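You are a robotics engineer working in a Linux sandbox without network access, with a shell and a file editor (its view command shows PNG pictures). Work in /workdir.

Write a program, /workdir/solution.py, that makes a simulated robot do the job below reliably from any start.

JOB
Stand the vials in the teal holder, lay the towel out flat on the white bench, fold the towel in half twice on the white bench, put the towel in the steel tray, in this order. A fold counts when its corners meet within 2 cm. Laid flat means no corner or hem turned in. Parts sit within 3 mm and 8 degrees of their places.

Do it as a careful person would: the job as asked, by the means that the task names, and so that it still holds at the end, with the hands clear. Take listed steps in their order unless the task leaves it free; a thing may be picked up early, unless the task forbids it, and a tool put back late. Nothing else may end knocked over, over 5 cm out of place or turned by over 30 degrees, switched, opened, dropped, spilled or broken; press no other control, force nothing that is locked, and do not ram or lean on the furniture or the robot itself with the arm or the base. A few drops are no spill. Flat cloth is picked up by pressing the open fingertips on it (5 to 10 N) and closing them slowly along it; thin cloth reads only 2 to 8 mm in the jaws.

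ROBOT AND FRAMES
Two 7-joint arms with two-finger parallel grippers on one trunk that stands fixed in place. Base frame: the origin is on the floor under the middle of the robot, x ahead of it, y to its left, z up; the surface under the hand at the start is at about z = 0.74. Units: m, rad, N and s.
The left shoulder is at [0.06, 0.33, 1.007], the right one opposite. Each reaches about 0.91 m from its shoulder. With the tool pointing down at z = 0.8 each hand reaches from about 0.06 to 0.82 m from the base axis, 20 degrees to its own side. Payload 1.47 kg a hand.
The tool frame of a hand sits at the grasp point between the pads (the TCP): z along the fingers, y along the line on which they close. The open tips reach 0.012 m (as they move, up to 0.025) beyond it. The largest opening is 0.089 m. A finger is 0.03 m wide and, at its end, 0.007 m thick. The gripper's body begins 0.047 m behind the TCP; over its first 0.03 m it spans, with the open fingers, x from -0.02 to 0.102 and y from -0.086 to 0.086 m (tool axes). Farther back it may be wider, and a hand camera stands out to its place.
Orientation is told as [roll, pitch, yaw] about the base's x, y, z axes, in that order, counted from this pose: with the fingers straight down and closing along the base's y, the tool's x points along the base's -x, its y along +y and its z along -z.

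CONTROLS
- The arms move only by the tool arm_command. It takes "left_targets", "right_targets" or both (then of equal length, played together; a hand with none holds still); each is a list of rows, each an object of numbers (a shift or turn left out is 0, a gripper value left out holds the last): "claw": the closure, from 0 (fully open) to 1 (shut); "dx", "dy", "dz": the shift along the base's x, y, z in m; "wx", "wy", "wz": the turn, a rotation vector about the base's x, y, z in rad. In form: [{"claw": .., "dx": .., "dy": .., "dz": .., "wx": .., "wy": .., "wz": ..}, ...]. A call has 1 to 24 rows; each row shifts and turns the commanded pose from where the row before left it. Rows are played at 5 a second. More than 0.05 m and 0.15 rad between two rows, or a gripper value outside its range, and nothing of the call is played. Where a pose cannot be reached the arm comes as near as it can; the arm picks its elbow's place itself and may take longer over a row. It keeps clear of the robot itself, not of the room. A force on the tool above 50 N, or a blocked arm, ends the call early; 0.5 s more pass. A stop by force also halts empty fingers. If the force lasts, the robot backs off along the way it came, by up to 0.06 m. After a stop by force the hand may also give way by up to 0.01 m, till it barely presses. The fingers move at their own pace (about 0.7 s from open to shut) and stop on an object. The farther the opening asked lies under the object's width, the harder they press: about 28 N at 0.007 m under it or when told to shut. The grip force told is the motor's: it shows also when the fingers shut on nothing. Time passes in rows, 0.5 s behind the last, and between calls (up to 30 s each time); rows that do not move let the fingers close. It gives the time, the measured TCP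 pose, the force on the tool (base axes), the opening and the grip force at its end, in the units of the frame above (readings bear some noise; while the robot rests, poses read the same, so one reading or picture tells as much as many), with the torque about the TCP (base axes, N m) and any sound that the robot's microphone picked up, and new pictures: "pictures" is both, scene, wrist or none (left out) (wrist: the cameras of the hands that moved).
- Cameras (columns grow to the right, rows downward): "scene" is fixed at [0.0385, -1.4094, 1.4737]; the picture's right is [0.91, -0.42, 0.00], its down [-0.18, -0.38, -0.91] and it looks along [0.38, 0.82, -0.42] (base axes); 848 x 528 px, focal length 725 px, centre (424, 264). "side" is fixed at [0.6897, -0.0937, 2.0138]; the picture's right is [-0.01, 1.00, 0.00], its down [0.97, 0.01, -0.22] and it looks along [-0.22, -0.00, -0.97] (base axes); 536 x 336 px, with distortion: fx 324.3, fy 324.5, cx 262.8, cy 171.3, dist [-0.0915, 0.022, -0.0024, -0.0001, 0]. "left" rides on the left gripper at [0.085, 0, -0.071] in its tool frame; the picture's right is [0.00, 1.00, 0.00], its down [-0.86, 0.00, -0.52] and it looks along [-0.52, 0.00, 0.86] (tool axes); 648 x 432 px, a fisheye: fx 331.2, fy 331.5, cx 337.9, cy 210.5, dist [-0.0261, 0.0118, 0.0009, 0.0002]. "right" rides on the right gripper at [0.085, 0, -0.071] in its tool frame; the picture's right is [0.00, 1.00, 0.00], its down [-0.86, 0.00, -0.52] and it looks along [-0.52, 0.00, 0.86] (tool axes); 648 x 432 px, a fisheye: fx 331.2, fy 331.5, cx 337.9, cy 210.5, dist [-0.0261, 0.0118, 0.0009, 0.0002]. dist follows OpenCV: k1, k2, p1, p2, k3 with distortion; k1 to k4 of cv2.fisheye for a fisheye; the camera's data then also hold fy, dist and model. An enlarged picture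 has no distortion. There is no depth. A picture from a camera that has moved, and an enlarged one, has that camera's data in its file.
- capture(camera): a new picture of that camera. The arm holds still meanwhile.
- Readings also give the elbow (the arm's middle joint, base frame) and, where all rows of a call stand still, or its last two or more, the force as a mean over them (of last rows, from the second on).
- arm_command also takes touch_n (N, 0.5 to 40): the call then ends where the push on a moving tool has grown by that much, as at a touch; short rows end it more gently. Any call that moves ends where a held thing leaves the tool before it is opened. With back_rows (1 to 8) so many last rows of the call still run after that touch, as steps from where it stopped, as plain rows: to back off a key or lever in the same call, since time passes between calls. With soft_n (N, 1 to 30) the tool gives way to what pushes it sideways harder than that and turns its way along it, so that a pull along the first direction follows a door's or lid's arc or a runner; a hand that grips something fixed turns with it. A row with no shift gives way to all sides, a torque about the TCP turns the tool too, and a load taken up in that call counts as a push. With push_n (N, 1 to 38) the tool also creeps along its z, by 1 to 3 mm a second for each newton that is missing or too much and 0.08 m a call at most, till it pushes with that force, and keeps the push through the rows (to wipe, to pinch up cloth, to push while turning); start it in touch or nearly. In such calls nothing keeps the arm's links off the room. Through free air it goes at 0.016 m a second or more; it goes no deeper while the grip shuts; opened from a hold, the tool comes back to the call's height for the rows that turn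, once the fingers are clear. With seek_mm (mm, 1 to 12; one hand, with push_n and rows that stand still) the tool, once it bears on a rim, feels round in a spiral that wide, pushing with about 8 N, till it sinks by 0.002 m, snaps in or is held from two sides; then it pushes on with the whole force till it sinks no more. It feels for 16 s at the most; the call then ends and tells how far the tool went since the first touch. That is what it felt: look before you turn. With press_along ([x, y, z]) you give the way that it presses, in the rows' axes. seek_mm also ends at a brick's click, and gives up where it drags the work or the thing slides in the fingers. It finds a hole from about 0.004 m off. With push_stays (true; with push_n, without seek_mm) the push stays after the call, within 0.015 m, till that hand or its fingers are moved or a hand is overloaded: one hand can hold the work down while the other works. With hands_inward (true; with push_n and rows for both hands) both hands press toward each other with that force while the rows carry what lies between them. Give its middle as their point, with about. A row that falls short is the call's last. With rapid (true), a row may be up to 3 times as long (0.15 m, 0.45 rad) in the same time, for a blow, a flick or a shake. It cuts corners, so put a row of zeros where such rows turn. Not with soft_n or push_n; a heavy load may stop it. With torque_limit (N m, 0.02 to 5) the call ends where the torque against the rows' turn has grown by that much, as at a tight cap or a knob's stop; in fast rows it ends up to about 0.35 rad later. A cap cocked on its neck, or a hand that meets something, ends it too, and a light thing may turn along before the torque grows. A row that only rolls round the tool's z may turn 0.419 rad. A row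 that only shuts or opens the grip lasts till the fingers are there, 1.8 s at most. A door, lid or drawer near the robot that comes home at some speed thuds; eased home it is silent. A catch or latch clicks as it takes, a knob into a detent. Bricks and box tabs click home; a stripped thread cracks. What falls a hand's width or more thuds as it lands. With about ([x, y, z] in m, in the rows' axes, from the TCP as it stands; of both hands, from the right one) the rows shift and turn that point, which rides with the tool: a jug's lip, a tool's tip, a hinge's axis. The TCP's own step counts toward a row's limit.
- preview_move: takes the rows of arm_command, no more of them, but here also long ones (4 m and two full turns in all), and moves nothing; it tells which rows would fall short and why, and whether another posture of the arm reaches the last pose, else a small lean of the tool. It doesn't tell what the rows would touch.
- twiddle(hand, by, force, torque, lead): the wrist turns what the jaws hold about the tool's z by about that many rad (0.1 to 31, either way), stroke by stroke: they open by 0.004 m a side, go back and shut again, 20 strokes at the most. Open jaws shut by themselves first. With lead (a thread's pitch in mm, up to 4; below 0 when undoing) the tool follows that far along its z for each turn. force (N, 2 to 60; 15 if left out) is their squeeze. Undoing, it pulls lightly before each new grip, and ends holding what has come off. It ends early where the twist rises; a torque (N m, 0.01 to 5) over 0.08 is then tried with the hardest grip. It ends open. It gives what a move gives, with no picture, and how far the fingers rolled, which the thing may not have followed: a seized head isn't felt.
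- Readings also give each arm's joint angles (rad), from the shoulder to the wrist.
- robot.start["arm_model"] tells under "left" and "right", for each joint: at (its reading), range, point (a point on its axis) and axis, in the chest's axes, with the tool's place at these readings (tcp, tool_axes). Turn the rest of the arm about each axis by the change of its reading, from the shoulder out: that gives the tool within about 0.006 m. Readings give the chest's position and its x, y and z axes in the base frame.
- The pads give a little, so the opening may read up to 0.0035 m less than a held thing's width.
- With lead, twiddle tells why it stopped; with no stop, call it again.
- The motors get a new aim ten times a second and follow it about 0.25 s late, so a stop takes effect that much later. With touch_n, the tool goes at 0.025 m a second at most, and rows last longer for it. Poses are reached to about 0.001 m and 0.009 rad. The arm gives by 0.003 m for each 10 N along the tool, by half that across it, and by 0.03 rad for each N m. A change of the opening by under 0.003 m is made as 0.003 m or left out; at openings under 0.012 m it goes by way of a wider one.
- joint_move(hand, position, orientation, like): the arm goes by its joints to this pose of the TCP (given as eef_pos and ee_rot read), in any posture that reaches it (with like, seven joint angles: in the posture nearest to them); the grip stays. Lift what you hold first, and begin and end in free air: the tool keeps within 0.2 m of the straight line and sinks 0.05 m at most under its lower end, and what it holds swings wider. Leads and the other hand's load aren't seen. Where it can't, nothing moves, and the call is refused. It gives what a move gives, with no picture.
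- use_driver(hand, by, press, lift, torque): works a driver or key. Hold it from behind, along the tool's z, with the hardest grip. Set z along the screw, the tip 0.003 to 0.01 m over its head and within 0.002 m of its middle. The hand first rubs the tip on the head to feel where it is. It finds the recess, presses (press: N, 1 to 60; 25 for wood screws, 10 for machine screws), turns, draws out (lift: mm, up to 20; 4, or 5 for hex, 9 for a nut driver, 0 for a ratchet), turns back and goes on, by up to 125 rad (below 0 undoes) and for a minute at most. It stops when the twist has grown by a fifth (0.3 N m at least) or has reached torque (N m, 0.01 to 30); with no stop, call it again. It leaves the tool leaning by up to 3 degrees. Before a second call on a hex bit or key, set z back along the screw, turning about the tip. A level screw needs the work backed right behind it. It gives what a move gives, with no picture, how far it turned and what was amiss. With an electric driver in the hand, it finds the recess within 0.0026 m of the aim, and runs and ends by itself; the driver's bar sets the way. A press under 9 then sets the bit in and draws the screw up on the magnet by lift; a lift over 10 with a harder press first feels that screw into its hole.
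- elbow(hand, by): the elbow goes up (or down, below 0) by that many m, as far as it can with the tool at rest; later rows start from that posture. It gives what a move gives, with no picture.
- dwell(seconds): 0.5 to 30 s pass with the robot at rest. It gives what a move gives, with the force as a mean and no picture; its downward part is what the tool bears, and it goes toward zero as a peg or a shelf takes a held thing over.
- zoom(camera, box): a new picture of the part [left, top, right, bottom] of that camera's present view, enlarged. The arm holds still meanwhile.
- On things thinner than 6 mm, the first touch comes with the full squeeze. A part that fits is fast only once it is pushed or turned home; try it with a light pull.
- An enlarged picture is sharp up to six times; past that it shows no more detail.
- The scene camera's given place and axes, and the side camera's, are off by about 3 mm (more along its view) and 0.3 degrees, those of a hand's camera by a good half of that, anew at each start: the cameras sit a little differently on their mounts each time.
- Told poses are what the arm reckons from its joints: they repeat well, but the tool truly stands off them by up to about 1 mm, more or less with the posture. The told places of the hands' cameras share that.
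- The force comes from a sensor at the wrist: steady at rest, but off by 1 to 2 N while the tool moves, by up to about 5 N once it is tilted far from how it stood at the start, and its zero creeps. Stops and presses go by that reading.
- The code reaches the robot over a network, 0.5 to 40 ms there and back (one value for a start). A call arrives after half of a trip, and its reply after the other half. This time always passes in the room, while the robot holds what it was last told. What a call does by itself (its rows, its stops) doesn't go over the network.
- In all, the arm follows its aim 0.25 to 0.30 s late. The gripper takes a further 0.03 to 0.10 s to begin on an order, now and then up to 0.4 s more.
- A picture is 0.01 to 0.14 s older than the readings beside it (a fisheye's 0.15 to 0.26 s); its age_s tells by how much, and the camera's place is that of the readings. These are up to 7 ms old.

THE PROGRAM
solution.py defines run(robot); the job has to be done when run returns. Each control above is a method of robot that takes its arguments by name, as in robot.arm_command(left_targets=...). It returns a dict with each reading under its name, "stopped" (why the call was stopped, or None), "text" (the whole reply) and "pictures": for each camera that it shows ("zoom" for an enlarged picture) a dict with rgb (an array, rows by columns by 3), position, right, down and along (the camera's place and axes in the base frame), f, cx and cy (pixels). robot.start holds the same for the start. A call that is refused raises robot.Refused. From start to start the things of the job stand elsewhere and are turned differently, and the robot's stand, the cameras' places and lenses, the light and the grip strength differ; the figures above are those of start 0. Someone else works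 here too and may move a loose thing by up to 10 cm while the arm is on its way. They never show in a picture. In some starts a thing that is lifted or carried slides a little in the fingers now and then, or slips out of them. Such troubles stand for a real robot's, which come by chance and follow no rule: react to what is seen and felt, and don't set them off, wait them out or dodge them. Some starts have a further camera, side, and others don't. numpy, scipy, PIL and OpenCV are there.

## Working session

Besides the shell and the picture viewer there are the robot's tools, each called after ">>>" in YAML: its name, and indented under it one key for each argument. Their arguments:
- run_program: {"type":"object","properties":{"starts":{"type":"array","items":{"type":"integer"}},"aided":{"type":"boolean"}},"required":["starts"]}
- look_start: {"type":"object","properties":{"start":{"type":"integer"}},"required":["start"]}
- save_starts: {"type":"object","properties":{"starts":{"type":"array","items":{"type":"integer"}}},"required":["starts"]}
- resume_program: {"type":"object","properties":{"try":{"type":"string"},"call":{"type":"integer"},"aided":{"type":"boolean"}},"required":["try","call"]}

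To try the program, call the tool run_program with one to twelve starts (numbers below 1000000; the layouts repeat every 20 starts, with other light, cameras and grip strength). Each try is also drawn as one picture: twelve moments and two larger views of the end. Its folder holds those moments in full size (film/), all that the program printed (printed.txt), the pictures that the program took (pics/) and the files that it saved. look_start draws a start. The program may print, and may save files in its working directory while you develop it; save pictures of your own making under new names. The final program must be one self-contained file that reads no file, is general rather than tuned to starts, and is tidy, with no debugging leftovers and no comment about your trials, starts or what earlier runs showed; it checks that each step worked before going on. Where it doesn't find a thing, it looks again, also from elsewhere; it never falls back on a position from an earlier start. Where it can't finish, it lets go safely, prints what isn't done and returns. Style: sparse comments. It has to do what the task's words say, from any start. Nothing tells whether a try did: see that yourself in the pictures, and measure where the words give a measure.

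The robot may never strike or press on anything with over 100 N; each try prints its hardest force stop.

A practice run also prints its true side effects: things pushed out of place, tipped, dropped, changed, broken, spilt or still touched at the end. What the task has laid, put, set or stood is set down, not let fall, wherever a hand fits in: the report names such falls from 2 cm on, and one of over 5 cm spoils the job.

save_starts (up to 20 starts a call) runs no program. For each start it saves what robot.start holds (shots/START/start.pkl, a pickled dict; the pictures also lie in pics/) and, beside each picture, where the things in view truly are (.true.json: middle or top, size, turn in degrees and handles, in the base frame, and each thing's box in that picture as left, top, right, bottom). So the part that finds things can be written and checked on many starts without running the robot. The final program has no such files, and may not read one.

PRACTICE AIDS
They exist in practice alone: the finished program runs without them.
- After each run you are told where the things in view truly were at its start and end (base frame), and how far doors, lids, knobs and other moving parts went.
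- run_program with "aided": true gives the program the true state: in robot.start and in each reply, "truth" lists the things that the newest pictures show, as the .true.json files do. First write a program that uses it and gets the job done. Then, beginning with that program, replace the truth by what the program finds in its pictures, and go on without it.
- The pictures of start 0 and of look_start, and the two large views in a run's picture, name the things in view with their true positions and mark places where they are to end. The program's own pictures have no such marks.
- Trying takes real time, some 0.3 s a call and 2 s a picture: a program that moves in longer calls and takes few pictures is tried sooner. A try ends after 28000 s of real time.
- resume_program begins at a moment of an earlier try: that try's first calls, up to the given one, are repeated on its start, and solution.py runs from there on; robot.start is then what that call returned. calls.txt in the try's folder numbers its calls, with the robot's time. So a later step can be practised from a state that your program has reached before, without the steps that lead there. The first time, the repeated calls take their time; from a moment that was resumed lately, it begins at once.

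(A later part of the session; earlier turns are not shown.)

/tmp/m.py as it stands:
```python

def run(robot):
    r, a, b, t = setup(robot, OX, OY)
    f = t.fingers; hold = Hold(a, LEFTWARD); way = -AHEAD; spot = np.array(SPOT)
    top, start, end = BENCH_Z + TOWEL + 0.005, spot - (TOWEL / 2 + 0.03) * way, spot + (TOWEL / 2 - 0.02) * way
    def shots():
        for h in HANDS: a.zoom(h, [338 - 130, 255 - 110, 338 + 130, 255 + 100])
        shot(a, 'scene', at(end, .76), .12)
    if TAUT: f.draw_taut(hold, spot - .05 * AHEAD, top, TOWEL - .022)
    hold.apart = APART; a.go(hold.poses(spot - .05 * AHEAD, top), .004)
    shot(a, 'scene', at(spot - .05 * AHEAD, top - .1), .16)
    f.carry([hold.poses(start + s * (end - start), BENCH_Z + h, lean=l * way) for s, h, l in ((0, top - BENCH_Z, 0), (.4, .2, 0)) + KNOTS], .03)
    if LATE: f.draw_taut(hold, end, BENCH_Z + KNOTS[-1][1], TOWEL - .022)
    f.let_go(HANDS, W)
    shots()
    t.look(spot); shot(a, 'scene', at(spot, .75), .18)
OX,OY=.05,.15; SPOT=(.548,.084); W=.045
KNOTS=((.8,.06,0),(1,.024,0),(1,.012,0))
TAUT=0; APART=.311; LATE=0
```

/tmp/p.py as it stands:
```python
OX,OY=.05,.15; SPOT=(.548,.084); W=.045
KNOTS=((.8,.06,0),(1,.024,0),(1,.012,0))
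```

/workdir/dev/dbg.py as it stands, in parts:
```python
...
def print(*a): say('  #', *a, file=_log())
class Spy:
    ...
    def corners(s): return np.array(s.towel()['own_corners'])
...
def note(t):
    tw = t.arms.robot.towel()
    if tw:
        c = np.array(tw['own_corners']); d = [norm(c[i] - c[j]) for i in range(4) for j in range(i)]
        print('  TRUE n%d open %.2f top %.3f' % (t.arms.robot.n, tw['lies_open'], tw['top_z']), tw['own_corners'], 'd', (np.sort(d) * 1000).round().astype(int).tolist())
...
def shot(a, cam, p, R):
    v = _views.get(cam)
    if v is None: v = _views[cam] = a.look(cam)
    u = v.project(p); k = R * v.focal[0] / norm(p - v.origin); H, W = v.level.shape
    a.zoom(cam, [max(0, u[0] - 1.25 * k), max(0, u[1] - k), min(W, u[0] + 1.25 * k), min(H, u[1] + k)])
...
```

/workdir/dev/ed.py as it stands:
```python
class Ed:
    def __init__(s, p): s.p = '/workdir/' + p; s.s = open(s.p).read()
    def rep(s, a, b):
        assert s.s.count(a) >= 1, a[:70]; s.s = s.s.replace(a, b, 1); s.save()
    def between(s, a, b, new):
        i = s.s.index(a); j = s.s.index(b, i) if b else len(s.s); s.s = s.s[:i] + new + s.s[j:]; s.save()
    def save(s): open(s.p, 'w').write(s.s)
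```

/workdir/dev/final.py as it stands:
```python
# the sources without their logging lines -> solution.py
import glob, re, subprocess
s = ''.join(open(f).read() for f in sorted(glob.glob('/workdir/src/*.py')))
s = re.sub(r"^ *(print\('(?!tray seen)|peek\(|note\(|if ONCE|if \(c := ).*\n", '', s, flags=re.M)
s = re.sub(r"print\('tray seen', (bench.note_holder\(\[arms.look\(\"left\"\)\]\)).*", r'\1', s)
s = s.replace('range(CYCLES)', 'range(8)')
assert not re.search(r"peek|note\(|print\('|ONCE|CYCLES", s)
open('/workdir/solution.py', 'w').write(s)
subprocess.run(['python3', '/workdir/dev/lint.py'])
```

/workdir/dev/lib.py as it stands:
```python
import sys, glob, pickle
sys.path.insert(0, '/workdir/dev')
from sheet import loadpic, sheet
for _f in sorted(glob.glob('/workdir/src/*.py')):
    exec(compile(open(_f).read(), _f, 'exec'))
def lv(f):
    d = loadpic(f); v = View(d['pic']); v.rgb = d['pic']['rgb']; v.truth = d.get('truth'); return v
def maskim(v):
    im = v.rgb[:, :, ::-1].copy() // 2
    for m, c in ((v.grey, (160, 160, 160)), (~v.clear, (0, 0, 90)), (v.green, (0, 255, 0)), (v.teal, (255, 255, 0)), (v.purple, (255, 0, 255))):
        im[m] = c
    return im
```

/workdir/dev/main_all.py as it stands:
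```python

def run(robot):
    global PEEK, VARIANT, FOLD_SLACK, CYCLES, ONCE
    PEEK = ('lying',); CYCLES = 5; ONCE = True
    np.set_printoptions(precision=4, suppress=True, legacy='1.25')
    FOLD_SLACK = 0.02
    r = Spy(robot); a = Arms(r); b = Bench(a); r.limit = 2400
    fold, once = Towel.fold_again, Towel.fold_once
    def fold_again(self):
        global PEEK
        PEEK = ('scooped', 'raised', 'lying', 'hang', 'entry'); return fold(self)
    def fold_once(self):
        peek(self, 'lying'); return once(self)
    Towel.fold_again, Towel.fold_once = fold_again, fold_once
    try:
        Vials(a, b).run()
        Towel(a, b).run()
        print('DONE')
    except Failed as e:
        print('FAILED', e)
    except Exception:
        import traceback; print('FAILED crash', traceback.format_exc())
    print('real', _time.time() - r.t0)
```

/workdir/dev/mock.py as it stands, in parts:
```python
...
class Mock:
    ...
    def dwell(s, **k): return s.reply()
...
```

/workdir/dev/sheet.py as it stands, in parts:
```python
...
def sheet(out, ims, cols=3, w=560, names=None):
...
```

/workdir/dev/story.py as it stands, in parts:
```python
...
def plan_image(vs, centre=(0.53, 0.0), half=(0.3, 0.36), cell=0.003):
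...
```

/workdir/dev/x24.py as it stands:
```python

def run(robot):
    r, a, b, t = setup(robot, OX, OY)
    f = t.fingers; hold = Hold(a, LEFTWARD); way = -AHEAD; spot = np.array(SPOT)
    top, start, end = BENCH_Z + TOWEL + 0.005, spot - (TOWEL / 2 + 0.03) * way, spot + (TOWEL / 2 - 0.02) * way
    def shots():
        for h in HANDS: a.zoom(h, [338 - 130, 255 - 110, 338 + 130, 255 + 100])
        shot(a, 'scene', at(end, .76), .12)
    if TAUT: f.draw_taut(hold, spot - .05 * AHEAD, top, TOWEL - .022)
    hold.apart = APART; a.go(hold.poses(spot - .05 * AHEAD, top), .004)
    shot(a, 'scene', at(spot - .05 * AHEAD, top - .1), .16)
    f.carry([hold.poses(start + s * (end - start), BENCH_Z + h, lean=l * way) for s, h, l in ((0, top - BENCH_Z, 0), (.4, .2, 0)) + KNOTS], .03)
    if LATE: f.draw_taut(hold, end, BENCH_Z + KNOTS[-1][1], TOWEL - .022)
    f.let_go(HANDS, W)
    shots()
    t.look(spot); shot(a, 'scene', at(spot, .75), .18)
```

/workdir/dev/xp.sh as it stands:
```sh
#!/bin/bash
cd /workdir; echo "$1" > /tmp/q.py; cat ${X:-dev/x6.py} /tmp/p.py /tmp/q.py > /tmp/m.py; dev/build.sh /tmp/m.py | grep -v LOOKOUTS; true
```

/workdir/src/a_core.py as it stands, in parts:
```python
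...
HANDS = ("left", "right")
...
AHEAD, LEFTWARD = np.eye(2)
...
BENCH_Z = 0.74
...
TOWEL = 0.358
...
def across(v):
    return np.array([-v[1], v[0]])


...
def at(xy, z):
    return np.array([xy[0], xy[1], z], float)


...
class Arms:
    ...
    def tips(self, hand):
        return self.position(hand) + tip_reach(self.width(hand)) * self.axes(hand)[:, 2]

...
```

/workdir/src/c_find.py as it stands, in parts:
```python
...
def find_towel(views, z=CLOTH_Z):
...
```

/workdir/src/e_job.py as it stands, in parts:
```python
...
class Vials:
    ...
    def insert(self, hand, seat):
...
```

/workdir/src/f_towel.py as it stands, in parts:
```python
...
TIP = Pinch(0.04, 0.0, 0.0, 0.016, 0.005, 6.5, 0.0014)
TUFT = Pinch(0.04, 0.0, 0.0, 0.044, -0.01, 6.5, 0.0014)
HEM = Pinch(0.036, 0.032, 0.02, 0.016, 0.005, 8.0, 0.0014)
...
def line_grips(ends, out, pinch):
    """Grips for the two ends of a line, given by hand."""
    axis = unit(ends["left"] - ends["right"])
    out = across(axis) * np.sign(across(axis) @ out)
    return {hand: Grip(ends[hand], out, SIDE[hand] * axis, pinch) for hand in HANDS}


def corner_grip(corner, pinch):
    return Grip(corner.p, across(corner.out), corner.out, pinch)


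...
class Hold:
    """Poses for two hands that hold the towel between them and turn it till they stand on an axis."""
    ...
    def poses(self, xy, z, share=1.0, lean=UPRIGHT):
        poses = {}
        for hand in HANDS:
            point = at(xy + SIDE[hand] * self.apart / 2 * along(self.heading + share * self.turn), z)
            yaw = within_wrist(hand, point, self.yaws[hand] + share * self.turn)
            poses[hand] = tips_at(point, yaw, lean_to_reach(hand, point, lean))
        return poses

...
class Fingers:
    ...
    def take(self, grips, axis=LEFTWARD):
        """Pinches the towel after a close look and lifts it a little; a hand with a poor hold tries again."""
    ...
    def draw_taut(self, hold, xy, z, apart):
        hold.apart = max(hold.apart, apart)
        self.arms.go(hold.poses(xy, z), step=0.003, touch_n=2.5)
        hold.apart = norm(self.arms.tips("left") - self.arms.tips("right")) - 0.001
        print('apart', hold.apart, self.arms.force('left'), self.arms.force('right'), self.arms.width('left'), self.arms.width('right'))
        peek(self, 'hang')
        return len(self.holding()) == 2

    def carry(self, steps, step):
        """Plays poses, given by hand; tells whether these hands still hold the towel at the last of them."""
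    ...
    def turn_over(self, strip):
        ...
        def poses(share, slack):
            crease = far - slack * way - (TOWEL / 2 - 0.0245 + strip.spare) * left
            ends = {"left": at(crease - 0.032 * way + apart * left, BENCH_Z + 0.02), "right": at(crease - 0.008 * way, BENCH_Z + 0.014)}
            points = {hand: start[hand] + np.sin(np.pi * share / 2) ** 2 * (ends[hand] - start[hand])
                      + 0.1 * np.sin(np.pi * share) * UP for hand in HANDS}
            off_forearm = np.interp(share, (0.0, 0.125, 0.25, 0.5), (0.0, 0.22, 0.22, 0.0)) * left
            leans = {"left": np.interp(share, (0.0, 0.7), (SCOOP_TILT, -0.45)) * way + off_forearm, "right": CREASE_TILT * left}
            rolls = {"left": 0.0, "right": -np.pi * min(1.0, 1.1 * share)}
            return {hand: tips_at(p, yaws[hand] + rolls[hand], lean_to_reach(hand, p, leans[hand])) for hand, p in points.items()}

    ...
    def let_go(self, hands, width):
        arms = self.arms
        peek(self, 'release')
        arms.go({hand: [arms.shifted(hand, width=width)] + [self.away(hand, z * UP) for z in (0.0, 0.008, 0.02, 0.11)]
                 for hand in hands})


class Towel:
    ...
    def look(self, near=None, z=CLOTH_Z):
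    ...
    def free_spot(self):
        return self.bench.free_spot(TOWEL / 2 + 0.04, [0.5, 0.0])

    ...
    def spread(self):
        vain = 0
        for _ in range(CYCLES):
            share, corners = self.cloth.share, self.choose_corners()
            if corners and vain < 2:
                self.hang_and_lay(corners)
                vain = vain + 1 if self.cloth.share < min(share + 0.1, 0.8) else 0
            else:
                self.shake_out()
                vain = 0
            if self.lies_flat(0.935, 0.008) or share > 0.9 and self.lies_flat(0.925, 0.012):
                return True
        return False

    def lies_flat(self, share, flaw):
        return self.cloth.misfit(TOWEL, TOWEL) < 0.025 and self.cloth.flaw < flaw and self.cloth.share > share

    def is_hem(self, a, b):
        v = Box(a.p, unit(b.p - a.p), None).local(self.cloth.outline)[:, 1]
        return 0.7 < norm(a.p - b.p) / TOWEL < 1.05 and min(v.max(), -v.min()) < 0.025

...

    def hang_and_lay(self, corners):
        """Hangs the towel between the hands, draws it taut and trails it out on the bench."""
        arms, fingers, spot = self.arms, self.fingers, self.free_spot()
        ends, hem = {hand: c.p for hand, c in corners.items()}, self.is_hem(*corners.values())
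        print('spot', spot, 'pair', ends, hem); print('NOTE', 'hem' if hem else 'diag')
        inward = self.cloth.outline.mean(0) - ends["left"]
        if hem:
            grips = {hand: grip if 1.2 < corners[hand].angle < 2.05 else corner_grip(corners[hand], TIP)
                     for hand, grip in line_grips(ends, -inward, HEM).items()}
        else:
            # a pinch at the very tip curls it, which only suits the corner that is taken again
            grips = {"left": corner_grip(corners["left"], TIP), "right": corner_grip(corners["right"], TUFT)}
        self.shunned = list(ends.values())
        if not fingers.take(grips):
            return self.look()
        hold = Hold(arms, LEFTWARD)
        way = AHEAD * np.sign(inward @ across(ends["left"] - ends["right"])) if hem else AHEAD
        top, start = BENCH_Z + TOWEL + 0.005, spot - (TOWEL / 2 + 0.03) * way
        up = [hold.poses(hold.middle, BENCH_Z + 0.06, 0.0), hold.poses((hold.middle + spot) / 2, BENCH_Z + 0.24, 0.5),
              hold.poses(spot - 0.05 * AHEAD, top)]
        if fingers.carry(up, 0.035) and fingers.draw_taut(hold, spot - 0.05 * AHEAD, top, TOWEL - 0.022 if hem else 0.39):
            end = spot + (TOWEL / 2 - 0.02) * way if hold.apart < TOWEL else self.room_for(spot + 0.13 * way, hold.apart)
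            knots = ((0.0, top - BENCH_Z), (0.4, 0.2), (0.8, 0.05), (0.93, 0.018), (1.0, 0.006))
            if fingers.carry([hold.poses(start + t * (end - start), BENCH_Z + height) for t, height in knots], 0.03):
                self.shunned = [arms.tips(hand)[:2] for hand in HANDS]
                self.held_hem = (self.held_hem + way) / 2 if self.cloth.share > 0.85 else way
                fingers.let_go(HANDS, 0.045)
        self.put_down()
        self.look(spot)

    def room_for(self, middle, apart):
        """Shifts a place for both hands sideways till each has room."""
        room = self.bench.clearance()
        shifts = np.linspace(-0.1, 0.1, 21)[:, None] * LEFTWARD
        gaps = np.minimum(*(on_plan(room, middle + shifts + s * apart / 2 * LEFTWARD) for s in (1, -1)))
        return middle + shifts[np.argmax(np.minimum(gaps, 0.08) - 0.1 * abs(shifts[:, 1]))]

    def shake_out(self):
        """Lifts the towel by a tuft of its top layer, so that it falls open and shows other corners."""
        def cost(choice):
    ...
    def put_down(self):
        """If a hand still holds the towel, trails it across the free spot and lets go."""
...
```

```bash
cd /workdir && for s in 583 591 595 604 611 544; do echo $s; sed '/== fold_once/q' runs/085_start$s/log.txt | grep -E "cloth share|TRUE" | tail -4 | head -2 | sed 's/quad.*//' | cut -c1-170; done; python3 - <<'E'
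import sys; sys.argv=['x']; __name__='x'
exec(open('/workdir/dev/story.py').read())
ims=[];names=[]
for s in (583,591,595,604,611,544):
    d=f'/workdir/runs/085_start{s}'
    t=open(d+'/log.txt').read().split('== fold_once')[0]
    ns=[int(n) for n in re.findall(r'TRUE n(\d+)',t)][-3:]
    for n in ns:
        vs=[lv(f'{d}/p{n-1:03d}_left.pkl'),lv(f'{d}/p{n:03d}_right.pkl')]; c=find_towel(vs)
        ims.append(plan_image(vs,c.box.centre,(.22,.27),.54/330)); names.append(f'{s}:{n}')
sheet('/workdir/view/s.png',ims,6,330,names)
E
```

```text
583
  # cloth share 0.948 whole 1 ragged 0.009 sides [0.353 0.35  0.353 0.342] missing [0.008 0.008 0.002 0.003] 
  #   TRUE n89 open 0.97 top 0.754 [[0.32, -0.136, 0.742], [0.666, -0.137, 0.741], [0.658, 0.217, 0.741], [0.315, 0.204, 0.746]] d [340, 343, 346, 354, 489, 489]
591
  # cloth share 0.928 whole 1 ragged 0.002 sides [0.352 0.342 0.346 0.339] missing [0.002 0.004 0.001 0.001] 
  #   TRUE n87 open 0.96 top 0.756 [[0.369, -0.209, 0.741], [0.71, -0.213, 0.742], [0.716, 0.142, 0.741], [0.381, 0.147, 0.741]] d [335, 341, 355, 356, 488, 494]
595
  # cloth share 0.938 whole 1 ragged 0.004 sides [0.354 0.332 0.357 0.344] missing [0.005 0.002 0.002 0.002] 
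  #   TRUE n135 open 0.94 top 0.756 [[0.374, -0.212, 0.747], [0.716, -0.218, 0.741], [0.72, 0.138, 0.741], [0.384, 0.143, 0.741]] d [336, 342, 355, 356, 490, 492]
604
  # cloth share 0.869 whole 1 ragged 0.020 sides [0.358 0.322 0.331 0.325] missing [0.007 0.008 0.03  0.001] 
  #   TRUE n105 open 0.88 top 0.767 [[0.412, -0.162, 0.741], [0.76, -0.158, 0.741], [0.698, 0.111, 0.741], [0.433, 0.178, 0.767]] d [275, 276, 342, 348, 395, 470]
611
  # cloth share 0.858 whole 1 ragged 0.026 sides [0.33  0.357 0.357 0.294] missing [0.007 0.012 0.009 0.009] 
  #   TRUE n89 open 0.87 top 0.781 [[0.364, -0.205, 0.744], [0.71, -0.169, 0.741], [0.643, 0.18, 0.741], [0.37, 0.137, 0.741]] d [276, 342, 348, 355, 457, 475]
544
  # cloth share 0.952 whole 1 ragged 0.006 sides [0.356 0.355 0.351 0.338] missing [0.013 0.007 0.006 0.002] 
  #   TRUE n106 open 0.97 top 0.763 [[0.412, -0.177, 0.741], [0.759, -0.168, 0.743], [0.749, 0.185, 0.741], [0.419, 0.168, 0.763]] d [331, 346, 347, 353, 478, 495]
```

View /workdir/view/s.png

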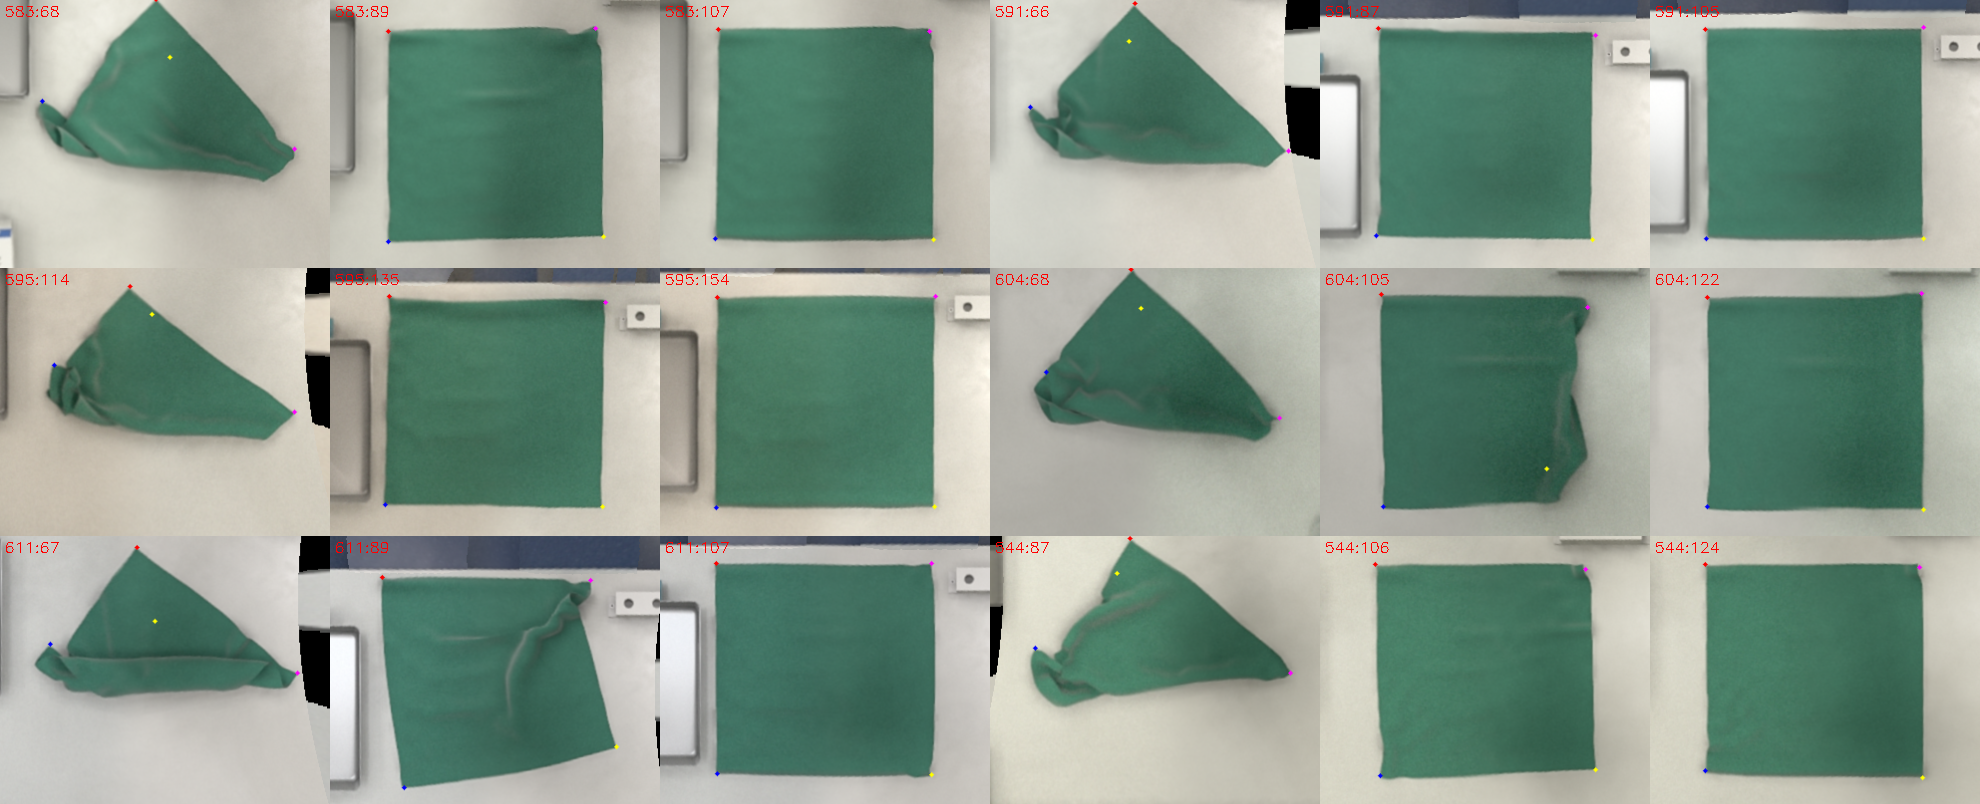

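```bash
cd /workdir && python3 - <<'E'
import sys; sys.path.insert(0,'dev')
from ed import Ed
e=Ed('dev/x24.py')
e.s+="""    for _ in range(3):
        r.dwell(seconds=10); a.look('left'); note(t)
    shot(a, 'scene', at(spot, .75), .18)
"""; e.save()
E
X=dev/x24.py dev/xp.sh "TAUT=0; APART=.315; LATE=1"; for s in 591 595 583 584; do sed '/== fold_once/q' runs/085_start$s/log.txt | grep -E "take|widths|NOTE" | tail -8| cut -c1-120; done
```

```text
  # NOTE hem
  # take left [0.6906 0.2512] [0.687  0.2561] 3.94 [ 0.0143 -0.014 ]
  # take right [0.4508 0.0063] [0.4469 0.0045] -2.35 [ 0.0143 -0.014 ]
  # widths [0.0024, 0.0027]
  # NOTE hem
  # take left [0.7169 0.1383] [0.7175 0.1408] 4.69 [-0.02    0.0005]
  # take right [ 0.7086 -0.2109] [ 0.7116 -0.2115] -4.74 [-0.02    0.0005]
  # widths [0.0027, 0.0027]
  # NOTE hem
  # take left [0.7017 0.2272] [0.695  0.2266] 4.06 [ 0.0159 -0.0121]
  # take right [ 0.4968 -0.042 ] [ 0.4941 -0.0431] -2.22 [ 0.0159 -0.0121]
  # widths [0.0023, 0.0029]
  # NOTE hem
  # take left [0.7163 0.1372] [0.7208 0.1367] 4.7 [-0.02    0.0002]
  # take right [ 0.7126 -0.2212] [ 0.7171 -0.2212] -4.72 [-0.02    0.0002]
  # widths [0.0029, 0.0023]
  # NOTE hem
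  # take left [0.6417 0.2452] [0.6471 0.2467] 3.88 [ 0.0135 -0.0148]
  # take right [0.3928 0.0183] [0.3903 0.0188] -2.4 [ 0.0135 -0.0148]
  # widths [0.0023, 0.0026]
  # NOTE hem
  # take left [0.6546 0.2169] [0.6561 0.2169] 4.73 [-0.02   -0.0005]
  # take right [ 0.6626 -0.1369] [ 0.6681 -0.1368] -4.69 [-0.02   -0.0005]
  # widths [0.0026, 0.0026]
  # NOTE diag
  # take left [0.5874 0.3289] [0.5885 0.3325] 5.06 [0. 0.]
  # take right [0.528  0.0368] [0.53   0.0345] -1.72 [0. 0.]
  # widths [0.0024, 0.002]
  # NOTE hem
  # take left [0.7403 0.2132] [0.7424 0.2124] 3.89 [ 0.0136 -0.0146]
  # take right [ 0.4968 -0.014 ] [ 0.4917 -0.0174] -2.39 [ 0.0136 -0.0146]
  # widths [0.0024, 0.0029]
```

>>> resume_program:
  try: "085_start599"
  call: 84
  aided: true

```text
start 599: the program ran to its end; ended at 211 s after 23 calls; force stops 0; side effects: none; picture: runs/092_start599/film.png
truly, at the start (base frame, m): spore vial middle [0.311, 0.39, 0.774], turned -90.0 degrees; spore vial middle [0.311, 0.345, 0.774], turned -90.0 degrees; spore vial middle [0.311, 0.3, 0.774], turned -90.0 degrees; towel middle [0.523, 0.34, 0.761], its own corners [[0.523, 0.318, 0.741], [0.473, 0.217, 0.75], [0.596, 0.371, 0.741], [0.546, 0.486, 0.741]], 24% lying open; white bench top [0.593, 0.045, 0.74], turned -90.0 degrees; tray top [0.477, -0.265, 0.744], turned -90.0 degrees; steel tray middle [0.459, -0.265, 0.76], turned -90.0 degrees
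truly, at the end (base frame, m): spore vial middle [0.333, -0.221, 0.774], turned -89.0 degrees; spore vial middle [0.333, -0.266, 0.774], turned -90.0 degrees; spore vial middle [0.333, -0.311, 0.774], turned -91.0 degrees; towel middle [0.533, 0.09, 0.741], its own corners [[0.371, -0.093, 0.741], [0.713, -0.083, 0.741], [0.702, 0.274, 0.741], [0.365, 0.262, 0.743]], 98% lying open; white bench top [0.593, 0.045, 0.74], turned -90.0 degrees; tray top [0.476, -0.266, 0.744], turned -90.0 degrees
```

```bash
cd /workdir && D=$(ls -d runs/* | tail -1); for d in $D; do grep -hE "TRUE|cloth|apart|dwell" $d/log.txt | cut -c1-170; done
```

```text
  # apart 0.3267025038245712 [-0.2 -1.7  0.2] [-0.2  1.6 -0.2] 0.0029 0.0029
  # cloth share 0.964 whole 1 ragged 0.006 sides [0.355 0.355 0.356 0.343] missing [0.005 0.011 0.003 0.002] quad [[0.361, 0.262], [0.361, -0.093], [0.715, -0.082], [0.70
  #   TRUE n15 open 0.98 top 0.758 [[0.371, -0.093, 0.741], [0.713, -0.083, 0.741], [0.702, 0.274, 0.741], [0.365, 0.262, 0.743]] d [337, 342, 355, 357, 490, 494]
17 dwell 10s t=190.1 L n0 [0.5471,0.2344,1.1397] r[-0.0,0.0,-1.57] F[-0.1,0.1,-0.1] w0.0156 g0 j7 1.76 R n0 [0.5473,-0.0659,1.1396] r[0.0,0.0,1.58] F[-0.4,0.0,-0.1] w0.01
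  #   TRUE n18 open 0.98 top 0.758 [[0.371, -0.093, 0.741], [0.713, -0.083, 0.741], [0.702, 0.274, 0.741], [0.365, 0.262, 0.743]] d [337, 342, 355, 357, 490, 494]
19 dwell 8s t=200.7 L n0 [0.5471,0.2344,1.1397] r[-0.0,0.0,-1.57] F[-0.2,0.1,0.0] w0.0156 g0 j7 1.76 R n0 [0.5472,-0.0659,1.1396] r[0.0,0.0,1.58] F[-0.2,-0.1,-0.2] w0.015
  #   TRUE n20 open 0.98 top 0.758 [[0.371, -0.093, 0.741], [0.713, -0.083, 0.741], [0.702, 0.274, 0.741], [0.365, 0.262, 0.743]] d [337, 342, 355, 357, 490, 494]
21 dwell 8s t=211.2 L n0 [0.5471,0.2344,1.1397] r[-0.0,0.0,-1.57] F[-0.1,0.0,-0.1] w0.0156 g0 j7 1.76 R n0 [0.5472,-0.0659,1.1396] r[0.0,0.0,1.58] F[-0.4,0.0,-0.2] w0.015
  #   TRUE n22 open 0.98 top 0.758 [[0.371, -0.093, 0.741], [0.713, -0.083, 0.741], [0.702, 0.274, 0.741], [0.365, 0.262, 0.743]] d [337, 342, 355, 357, 490, 494]
```

```bash
cd /workdir && python3 - <<'E'
import sys; sys.path.insert(0,'dev')
from ed import Ed
e=Ed('src/f_towel.py')
e.between('    def hang_and_lay(self','    def room_for','''    def hang_and_lay(self, corners):
        """Hangs the towel between the hands and trails it out on the bench."""
        spot, ends, hem = self.free_spot(), {hand: c.p for hand, c in corners.items()}, self.is_hem(*corners.values())
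        print('spot', spot, 'pair', ends, hem); print('NOTE', 'hem' if hem else 'diag')
        inward = self.cloth.outline.mean(0) - ends["left"]
        if hem:
            grips = {hand: grip if 1.2 < corners[hand].angle < 2.05 else corner_grip(corners[hand], TIP)
                     for hand, grip in line_grips(ends, -inward, HEM).items()}
        else:
            # a pinch at the very tip curls it, which only suits the corner that is taken again
            grips = {"left": corner_grip(corners["left"], TIP), "right": corner_grip(corners["right"], TUFT)}
        self.shunned = list(ends.values())
        if not self.fingers.take(grips):
            return self.look()
        way = AHEAD * np.sign(inward @ across(ends["left"] - ends["right"])) if hem else AHEAD
        if self.trail_out(spot, way, hem):
            self.shunned = [self.arms.tips(hand)[:2] for hand in HANDS]
            self.held_hem = (self.held_hem + way) / 2 if self.cloth.share > 0.85 else way
            self.fingers.let_go(HANDS, 0.045)
        self.put_down()
        self.look(spot)

    def trail_out(self, spot, way, hem):
        """A hem hangs slack and is straightened only when it is down; drawn taut in the air, it keeps a crease."""
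        fingers, hold = self.fingers, Hold(self.arms, LEFTWARD)
        span, top, high = (TOWEL - 0.044 if hem else 0.39), BENCH_Z + TOWEL + 0.005, spot - 0.05 * AHEAD
        if hem:
            hold.apart = min(hold.apart, span)
        up = [hold.poses(hold.middle, BENCH_Z + 0.06, 0.0), hold.poses((hold.middle + spot) / 2, BENCH_Z + 0.24, 0.5),
              hold.poses(high, top)]
        if not (fingers.carry(up, 0.035) and fingers.draw_taut(hold, high, top, span)):
            return False
        start = spot - (TOWEL / 2 + 0.03) * way
        end = spot + (TOWEL / 2 - 0.02) * way if hold.apart < TOWEL else self.room_for(spot + 0.13 * way, hold.apart)
        landing = ((0.8, 0.06), (1.0, 0.024), (1.0, 0.012)) if hem else ((0.8, 0.05), (0.93, 0.018), (1.0, 0.006))
        down = [hold.poses(start + t * (end - start), BENCH_Z + height) for t, height in ((0.0, top - BENCH_Z), (0.4, 0.2), *landing)]
        return fingers.carry(down, 0.03) and (not hem or fingers.draw_taut(hold, end, BENCH_Z + 0.012, TOWEL - 0.028))

''')
e.rep('self.lies_flat(0.935, 0.008) or share > 0.9 and self.lies_flat(0.925, 0.012)','self.lies_flat(0.95, 0.006) or share > 0.9 and self.lies_flat(0.94, 0.012)')
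e.rep('TOWEL / 2 - 0.0245 + strip.spare','TOWEL / 2 - 0.0225 + strip.spare')
e=Ed('dev/final.py')
e.rep("(?!tray seen)","")
e.between("s = re.sub(r\"print\\('tray seen'","s = s.replace('range","")
E
dev/build.sh dev/main_all.py && python3 dev/mock.py; cat dev/ridge.py
```

```text
unused shot
0 None done 115
11 None done 115
4 None done 115
19 10 done 139
1 60 done 197
import sys, re, numpy as np
for d in sys.argv[1:]:
    L = open(d + '/log.txt').read()
    if '== fold_once' not in L: continue
    sp = L.split('== fold_once')[0]
    quad = np.array(eval(re.findall(r'quad (\[\[.*?\]\])', sp)[-1])); tr = np.array(eval(re.findall(r'TRUE .*? (\[\[.*?\]\])', sp)[-1]))[:, :2]
    f = L.split('== fold_once')[1].split('== fold_again')[0]
    D = re.findall(r' d (\[.*?\])', f)
    mid = [eval(m) for m in re.findall(r'middle (\[.*?\])', f)]
    pts = [np.array([float(x) for x in m.split()]) for m in re.findall(r'take \w+ \[.*?\] \[(.*?)\]', f)]
    c = tr.mean(0); out = ''
    for h, s, p, m in zip('LR', (1, -1), pts, mid):
        far = tr[np.argmax(tr @ [1, s])]; near = tr[np.argmax(tr @ [-1, s])]; q = quad[np.argmax(quad @ [1, s])]
        mf, mn = (m[1], m[0]) if s == 1 else m
        out += ' | %s true far %4.0f near %4.0f close far %4.0f near %4.0f  qerr %3.0f %3.0f' % (h, (np.linalg.norm(far - p) - .179) * 1e3, (np.linalg.norm(near - p) - .179) * 1e3, (mf or np.nan) * 1e3, (mn or np.nan) * 1e3, *(q - far) * 1e3)
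    print(d[5:8], d[-3:], sp.count('NOTE hem'), out, '=>', eval(D[-1])[:2])
```

>>> run_program:
  starts: [620,621,622,624,625,626,628,631,635,639,644,659]
  aided: true

```text
start 620: the program ran to its end; ended at 304 s after 176 calls; force stops 0; side effects: none; picture: runs/093_start620/film.png
truly, at the start (base frame, m): spore vial middle [0.261, 0.24, 0.774], turned -90.0 degrees; spore vial middle [0.261, 0.195, 0.774], turned -90.0 degrees; spore vial middle [0.261, 0.15, 0.774], turned -90.0 degrees; towel middle [0.473, 0.19, 0.761], its own corners [[0.473, 0.168, 0.741], [0.423, 0.067, 0.75], [0.546, 0.221, 0.741], [0.496, 0.336, 0.741]], 24% lying open; white bench top [0.543, -0.105, 0.74], turned -90.0 degrees; tray top [0.427, -0.415, 0.744], turned -90.0 degrees; steel tray middle [0.409, -0.415, 0.76], turned -90.0 degrees
truly, at the end (base frame, m): spore vial middle [0.283, -0.371, 0.774], turned -90.0 degrees; spore vial middle [0.283, -0.415, 0.774], turned -109.0 degrees; spore vial middle [0.284, -0.46, 0.774], turned -91.0 degrees; towel middle [0.42, -0.422, 0.747], its own corners [[0.331, -0.338, 0.749], [0.329, -0.344, 0.754], [0.333, -0.343, 0.745], [0.332, -0.337, 0.747]], 26% lying open; white bench top [0.543, -0.105, 0.74], turned -90.0 degrees; tray top [0.427, -0.415, 0.744], turned -90.0 degrees; steel tray middle [0.409, -0.415, 0.76], turned -90.0 degrees

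start 621: the program ran to its end; ended at 324 s after 178 calls; force stops 0; side effects: none; picture: runs/093_start621/film.png
truly, at the start (base frame, m): spore vial middle [0.261, 0.34, 0.774], turned -90.0 degrees; spore vial middle [0.261, 0.295, 0.774], turned -90.0 degrees; spore vial middle [0.261, 0.25, 0.774], turned -90.0 degrees; towel middle [0.473, 0.29, 0.761], its own corners [[0.473, 0.268, 0.741], [0.423, 0.167, 0.75], [0.546, 0.321, 0.741], [0.496, 0.436, 0.741]], 24% lying open; white bench top [0.543, -0.005, 0.74], turned -90.0 degrees; tray top [0.427, -0.315, 0.744], turned -90.0 degrees; measuring flask middle [0.809, 0.395, 0.845], turned -80.0 degrees; steel tray middle [0.409, -0.315, 0.76], turned -90.0 degrees; measuring cylinder middle [0.809, 0.615, 0.865], turned -100.0 degrees
truly, at the end (base frame, m): spore vial middle [0.283, -0.269, 0.774], turned -91.0 degrees; spore vial middle [0.283, -0.315, 0.774], turned -90.0 degrees; spore vial middle [0.283, -0.36, 0.774], turned -90.0 degrees; towel middle [0.423, -0.315, 0.747], its own corners [[0.333, -0.23, 0.752], [0.333, -0.236, 0.753], [0.336, -0.236, 0.745], [0.336, -0.23, 0.747]], 27% lying open; white bench top [0.543, -0.005, 0.74], turned -90.0 degrees; tray top [0.427, -0.315, 0.744], turned -90.0 degrees; steel tray middle [0.409, -0.315, 0.76], turned -90.0 degrees

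start 622: the program ran to its end; ended at 382 s after 216 calls; force stops 0; side effects: none; picture: runs/093_start622/film.png
truly, at the start (base frame, m): spore vial middle [0.261, 0.34, 0.774], turned -90.0 degrees; spore vial middle [0.261, 0.295, 0.774], turned -90.0 degrees; spore vial middle [0.261, 0.25, 0.774], turned -90.0 degrees; towel middle [0.473, 0.29, 0.761], its own corners [[0.473, 0.268, 0.741], [0.423, 0.167, 0.75], [0.546, 0.321, 0.741], [0.496, 0.436, 0.741]], 24% lying open; white bench top [0.543, -0.005, 0.74], turned -90.0 degrees; tray top [0.427, -0.315, 0.744], turned -90.0 degrees; steel tray middle [0.409, -0.315, 0.76], turned -90.0 degrees
truly, at the end (base frame, m): spore vial middle [0.284, -0.27, 0.774], turned -79.0 degrees; spore vial middle [0.284, -0.315, 0.774], turned -113.0 degrees; spore vial middle [0.284, -0.361, 0.774], turned -89.0 degrees; towel middle [0.423, -0.315, 0.747], its own corners [[0.33, -0.235, 0.748], [0.332, -0.24, 0.751], [0.334, -0.237, 0.745], [0.333, -0.234, 0.747]], 26% lying open; white bench top [0.543, -0.005, 0.74], turned -90.0 degrees; tray top [0.427, -0.315, 0.744], turned -90.0 degrees; steel tray middle [0.409, -0.315, 0.76], turned -90.0 degrees

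start 624: the program ran to its end; ended at 208 s after 121 calls; force stops 0; side effects: none; picture: runs/093_start624/film.png
truly, at the start (base frame, m): spore vial middle [0.361, 0.24, 0.774], turned -90.0 degrees; spore vial middle [0.361, 0.195, 0.774], turned -90.0 degrees; spore vial middle [0.361, 0.15, 0.774], turned -90.0 degrees; towel middle [0.573, 0.19, 0.761], its own corners [[0.573, 0.168, 0.741], [0.523, 0.067, 0.75], [0.646, 0.221, 0.741], [0.596, 0.336, 0.741]], 24% lying open; white bench top [0.643, -0.105, 0.74], turned -90.0 degrees; tray top [0.527, -0.415, 0.744], turned -90.0 degrees; steel tray middle [0.509, -0.415, 0.76], turned -90.0 degrees
truly, at the end (base frame, m): spore vial middle [0.384, -0.371, 0.774], turned -89.0 degrees; spore vial middle [0.385, -0.415, 0.774], turned -89.0 degrees; spore vial middle [0.383, -0.46, 0.774], turned -89.0 degrees; towel middle [0.496, 0.01, 0.742], its own corners [[0.318, 0.094, 0.742], [0.32, 0.092, 0.741], [0.675, 0.089, 0.741], [0.676, 0.092, 0.742]], 50% lying open; white bench top [0.643, -0.105, 0.74], turned -90.0 degrees; tray top [0.527, -0.415, 0.744], turned -90.0 degrees

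start 625: the program ran to its end; ended at 365 s after 202 calls; force stops 0; side effects: none; picture: runs/093_start625/film.png
truly, at the start (base frame, m): spore vial middle [0.261, 0.24, 0.774], turned -90.0 degrees; spore vial middle [0.261, 0.195, 0.774], turned -90.0 degrees; spore vial middle [0.261, 0.15, 0.774], turned -90.0 degrees; towel middle [0.473, 0.19, 0.761], its own corners [[0.473, 0.168, 0.741], [0.423, 0.067, 0.75], [0.546, 0.221, 0.741], [0.496, 0.336, 0.741]], 24% lying open; white bench top [0.543, -0.105, 0.74], turned -90.0 degrees; tray top [0.427, -0.415, 0.744], turned -90.0 degrees; steel tray middle [0.409, -0.415, 0.76], turned -90.0 degrees; measuring flask middle [0.809, 0.295, 0.845], turned -80.0 degrees
truly, at the end (base frame, m): spore vial middle [0.285, -0.37, 0.774], turned -90.0 degrees; spore vial middle [0.285, -0.415, 0.774], turned -90.0 degrees; spore vial middle [0.285, -0.46, 0.774], turned -90.0 degrees; towel middle [0.425, -0.416, 0.747], its own corners [[0.333, -0.333, 0.752], [0.333, -0.341, 0.754], [0.335, -0.336, 0.745], [0.335, -0.334, 0.746]], 26% lying open; white bench top [0.543, -0.105, 0.74], turned -90.0 degrees; tray top [0.427, -0.415, 0.744], turned -90.0 degrees; steel tray middle [0.409, -0.415, 0.76], turned -90.0 degrees

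start 626: the program ran to its end; ended at 335 s after 191 calls; force stops 0; side effects: none; picture: runs/093_start626/film.png
truly, at the start (base frame, m): spore vial middle [0.311, 0.24, 0.774], turned -90.0 degrees; spore vial middle [0.311, 0.195, 0.774], turned -90.0 degrees; spore vial middle [0.311, 0.15, 0.774], turned -90.0 degrees; towel middle [0.523, 0.19, 0.761], its own corners [[0.523, 0.168, 0.741], [0.473, 0.067, 0.75], [0.596, 0.221, 0.741], [0.546, 0.336, 0.741]], 24% lying open; white bench top [0.593, -0.105, 0.74], turned -90.0 degrees; tray top [0.477, -0.415, 0.744], turned -90.0 degrees; steel tray middle [0.459, -0.415, 0.76], turned -90.0 degrees
truly, at the end (base frame, m): spore vial middle [0.332, -0.373, 0.774], turned -89.0 degrees; spore vial middle [0.333, -0.418, 0.774], turned -89.0 degrees; spore vial middle [0.333, -0.463, 0.774], turned -88.0 degrees; towel middle [0.473, -0.421, 0.747], its own corners [[0.385, -0.335, 0.749], [0.383, -0.342, 0.751], [0.388, -0.34, 0.745], [0.388, -0.335, 0.746]], 26% lying open; white bench top [0.593, -0.105, 0.74], turned -90.0 degrees; tray top [0.475, -0.417, 0.744], turned -90.0 degrees; steel tray middle [0.457, -0.417, 0.76], turned -90.0 degrees

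start 628: the program ran to its end; ended at 267 s after 151 calls; force stops 0; side effects: none; picture: runs/093_start628/film.png
truly, at the start (base frame, m): spore vial middle [0.261, 0.24, 0.774], turned -90.0 degrees; spore vial middle [0.261, 0.195, 0.774], turned -90.0 degrees; spore vial middle [0.261, 0.15, 0.774], turned -90.0 degrees; towel middle [0.473, 0.19, 0.761], its own corners [[0.473, 0.168, 0.741], [0.423, 0.067, 0.75], [0.546, 0.221, 0.741], [0.496, 0.336, 0.741]], 24% lying open; white bench top [0.543, -0.105, 0.74], turned -90.0 degrees; tray top [0.427, -0.415, 0.744], turned -90.0 degrees; steel tray middle [0.409, -0.415, 0.76], turned -90.0 degrees; measuring flask middle [0.809, 0.295, 0.845], turned -80.0 degrees
truly, at the end (base frame, m): spore vial middle [0.284, -0.369, 0.774], turned -69.0 degrees; spore vial middle [0.284, -0.414, 0.774], turned -89.0 degrees; spore vial middle [0.283, -0.46, 0.774], turned -89.0 degrees; towel middle [0.579, -0.055, 0.746], its own corners [[0.414, -0.062, 0.754], [0.666, -0.182, 0.741], [0.428, -0.047, 0.748], [0.67, 0.163, 0.741]], 44% lying open; white bench top [0.543, -0.105, 0.74], turned -90.0 degrees; tray top [0.427, -0.415, 0.744], turned -90.0 degrees

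start 631: the program ran to its end; ended at 307 s after 174 calls; force stops 0; side effects: none; picture: runs/093_start631/film.png
truly, at the start (base frame, m): spore vial middle [0.411, 0.29, 0.774], turned -90.0 degrees; spore vial middle [0.411, 0.245, 0.774], turned -90.0 degrees; spore vial middle [0.411, 0.2, 0.774], turned -90.0 degrees; towel middle [0.623, 0.24, 0.761], its own corners [[0.623, 0.218, 0.741], [0.573, 0.117, 0.75], [0.696, 0.271, 0.741], [0.646, 0.386, 0.741]], 24% lying open; white bench top [0.693, -0.055, 0.74], turned -90.0 degrees; tray top [0.577, -0.365, 0.744], turned -90.0 degrees; steel tray middle [0.559, -0.365, 0.76], turned -90.0 degrees
truly, at the end (base frame, m): spore vial middle [0.433, -0.321, 0.774], turned -90.0 degrees; spore vial middle [0.433, -0.366, 0.774], turned -89.0 degrees; spore vial middle [0.433, -0.411, 0.774], turned -88.0 degrees; towel middle [0.573, -0.369, 0.747], its own corners [[0.482, -0.289, 0.753], [0.48, -0.293, 0.755], [0.482, -0.293, 0.745], [0.481, -0.289, 0.747]], 26% lying open; white bench top [0.693, -0.055, 0.74], turned -90.0 degrees; tray top [0.576, -0.365, 0.744], turned -90.0 degrees; steel tray middle [0.558, -0.365, 0.76], turned -90.0 degrees

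start 635: the program ran to its end; ended at 308 s after 177 calls; force stops 0; side effects: none; picture: runs/093_start635/film.png
truly, at the start (base frame, m): spore vial middle [0.411, 0.29, 0.774], turned -90.0 degrees; spore vial middle [0.411, 0.245, 0.774], turned -90.0 degrees; spore vial middle [0.411, 0.2, 0.774], turned -90.0 degrees; towel middle [0.623, 0.24, 0.761], its own corners [[0.623, 0.218, 0.741], [0.573, 0.117, 0.75], [0.696, 0.271, 0.741], [0.646, 0.386, 0.741]], 24% lying open; white bench top [0.693, -0.055, 0.74], turned -90.0 degrees; tray top [0.577, -0.365, 0.744], turned -90.0 degrees; steel tray middle [0.559, -0.365, 0.76], turned -90.0 degrees
truly, at the end (base frame, m): spore vial middle [0.435, -0.323, 0.774], turned -90.0 degrees; spore vial middle [0.435, -0.368, 0.774], turned -90.0 degrees; spore vial middle [0.435, -0.413, 0.774], turned -90.0 degrees; towel middle [0.573, -0.37, 0.747], its own corners [[0.481, -0.291, 0.754], [0.478, -0.297, 0.755], [0.482, -0.294, 0.745], [0.479, -0.291, 0.747]], 26% lying open; white bench top [0.693, -0.055, 0.74], turned -90.0 degrees; tray top [0.578, -0.366, 0.744], turned -90.0 degrees; steel tray middle [0.56, -0.366, 0.76], turned -90.0 degrees

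start 639: the program ran to its end; ended at 400 s after 220 calls; force stops 0; side effects: none; picture: runs/093_start639/film.png
truly, at the start (base frame, m): spore vial middle [0.311, 0.39, 0.774], turned -90.0 degrees; spore vial middle [0.311, 0.345, 0.774], turned -90.0 degrees; spore vial middle [0.311, 0.3, 0.774], turned -90.0 degrees; towel middle [0.523, 0.34, 0.761], its own corners [[0.523, 0.318, 0.741], [0.473, 0.217, 0.75], [0.596, 0.371, 0.741], [0.546, 0.486, 0.741]], 24% lying open; white bench top [0.593, 0.045, 0.74], turned -90.0 degrees; tray top [0.477, -0.265, 0.744], turned -90.0 degrees; steel tray middle [0.459, -0.265, 0.76], turned -90.0 degrees; funnel lid middle [0.324, 0.775, 0.752], turned -90.0 degrees
truly, at the end (base frame, m): spore vial middle [0.333, -0.219, 0.774], turned -91.0 degrees; spore vial middle [0.332, -0.264, 0.774], turned -91.0 degrees; spore vial middle [0.332, -0.309, 0.774], turned -118.0 degrees; towel middle [0.473, -0.26, 0.748], its own corners [[0.385, -0.175, 0.747], [0.384, -0.197, 0.753], [0.385, -0.174, 0.745], [0.386, -0.172, 0.746]], 27% lying open; white bench top [0.593, 0.045, 0.74], turned -90.0 degrees; tray top [0.476, -0.265, 0.744], turned -90.0 degrees; steel tray middle [0.458, -0.265, 0.76], turned -90.0 degrees

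start 644: the program ran to its end; ended at 312 s after 178 calls; force stops 0; side effects: none; picture: runs/093_start644/film.png
truly, at the start (base frame, m): spore vial middle [0.361, 0.24, 0.774], turned -90.0 degrees; spore vial middle [0.361, 0.195, 0.774], turned -90.0 degrees; spore vial middle [0.361, 0.15, 0.774], turned -90.0 degrees; towel middle [0.573, 0.19, 0.761], its own corners [[0.573, 0.168, 0.741], [0.523, 0.067, 0.75], [0.646, 0.221, 0.741], [0.596, 0.336, 0.741]], 24% lying open; white bench top [0.643, -0.105, 0.74], turned -90.0 degrees; tray top [0.527, -0.415, 0.744], turned -90.0 degrees; steel tray middle [0.509, -0.415, 0.76], turned -90.0 degrees
truly, at the end (base frame, m): spore vial middle [0.385, -0.37, 0.774], turned -89.0 degrees; spore vial middle [0.384, -0.415, 0.774], turned -80.0 degrees; spore vial middle [0.384, -0.46, 0.774], turned -89.0 degrees; towel middle [0.52, -0.416, 0.747], its own corners [[0.432, -0.334, 0.751], [0.427, -0.342, 0.754], [0.429, -0.34, 0.745], [0.429, -0.337, 0.747]], 26% lying open; white bench top [0.643, -0.105, 0.74], turned -90.0 degrees; tray top [0.527, -0.415, 0.744], turned -90.0 degrees; steel tray middle [0.509, -0.415, 0.76], turned -90.0 degrees

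start 659: the program ran to its end; ended at 354 s after 198 calls; force stops 0; side effects: none; picture: runs/093_start659/film.png
truly, at the start (base frame, m): spore vial middle [0.311, 0.39, 0.774], turned -90.0 degrees; spore vial middle [0.311, 0.345, 0.774], turned -90.0 degrees; spore vial middle [0.311, 0.3, 0.774], turned -90.0 degrees; towel middle [0.523, 0.34, 0.761], its own corners [[0.523, 0.318, 0.741], [0.473, 0.217, 0.75], [0.596, 0.371, 0.741], [0.546, 0.486, 0.741]], 24% lying open; white bench top [0.593, 0.045, 0.74], turned -90.0 degrees; tray top [0.477, -0.265, 0.744], turned -90.0 degrees; steel tray middle [0.459, -0.265, 0.76], turned -90.0 degrees
truly, at the end (base frame, m): spore vial middle [0.334, -0.219, 0.774], turned -90.0 degrees; spore vial middle [0.334, -0.264, 0.774], turned -91.0 degrees; spore vial middle [0.333, -0.309, 0.774], turned -91.0 degrees; towel middle [0.472, -0.267, 0.747], its own corners [[0.385, -0.18, 0.751], [0.382, -0.186, 0.752], [0.386, -0.186, 0.745], [0.387, -0.183, 0.746]], 27% lying open; white bench top [0.593, 0.045, 0.74], turned -90.0 degrees; tray top [0.476, -0.265, 0.744], turned -90.0 degrees; steel tray middle [0.458, -0.265, 0.76], turned -90.0 degrees
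```

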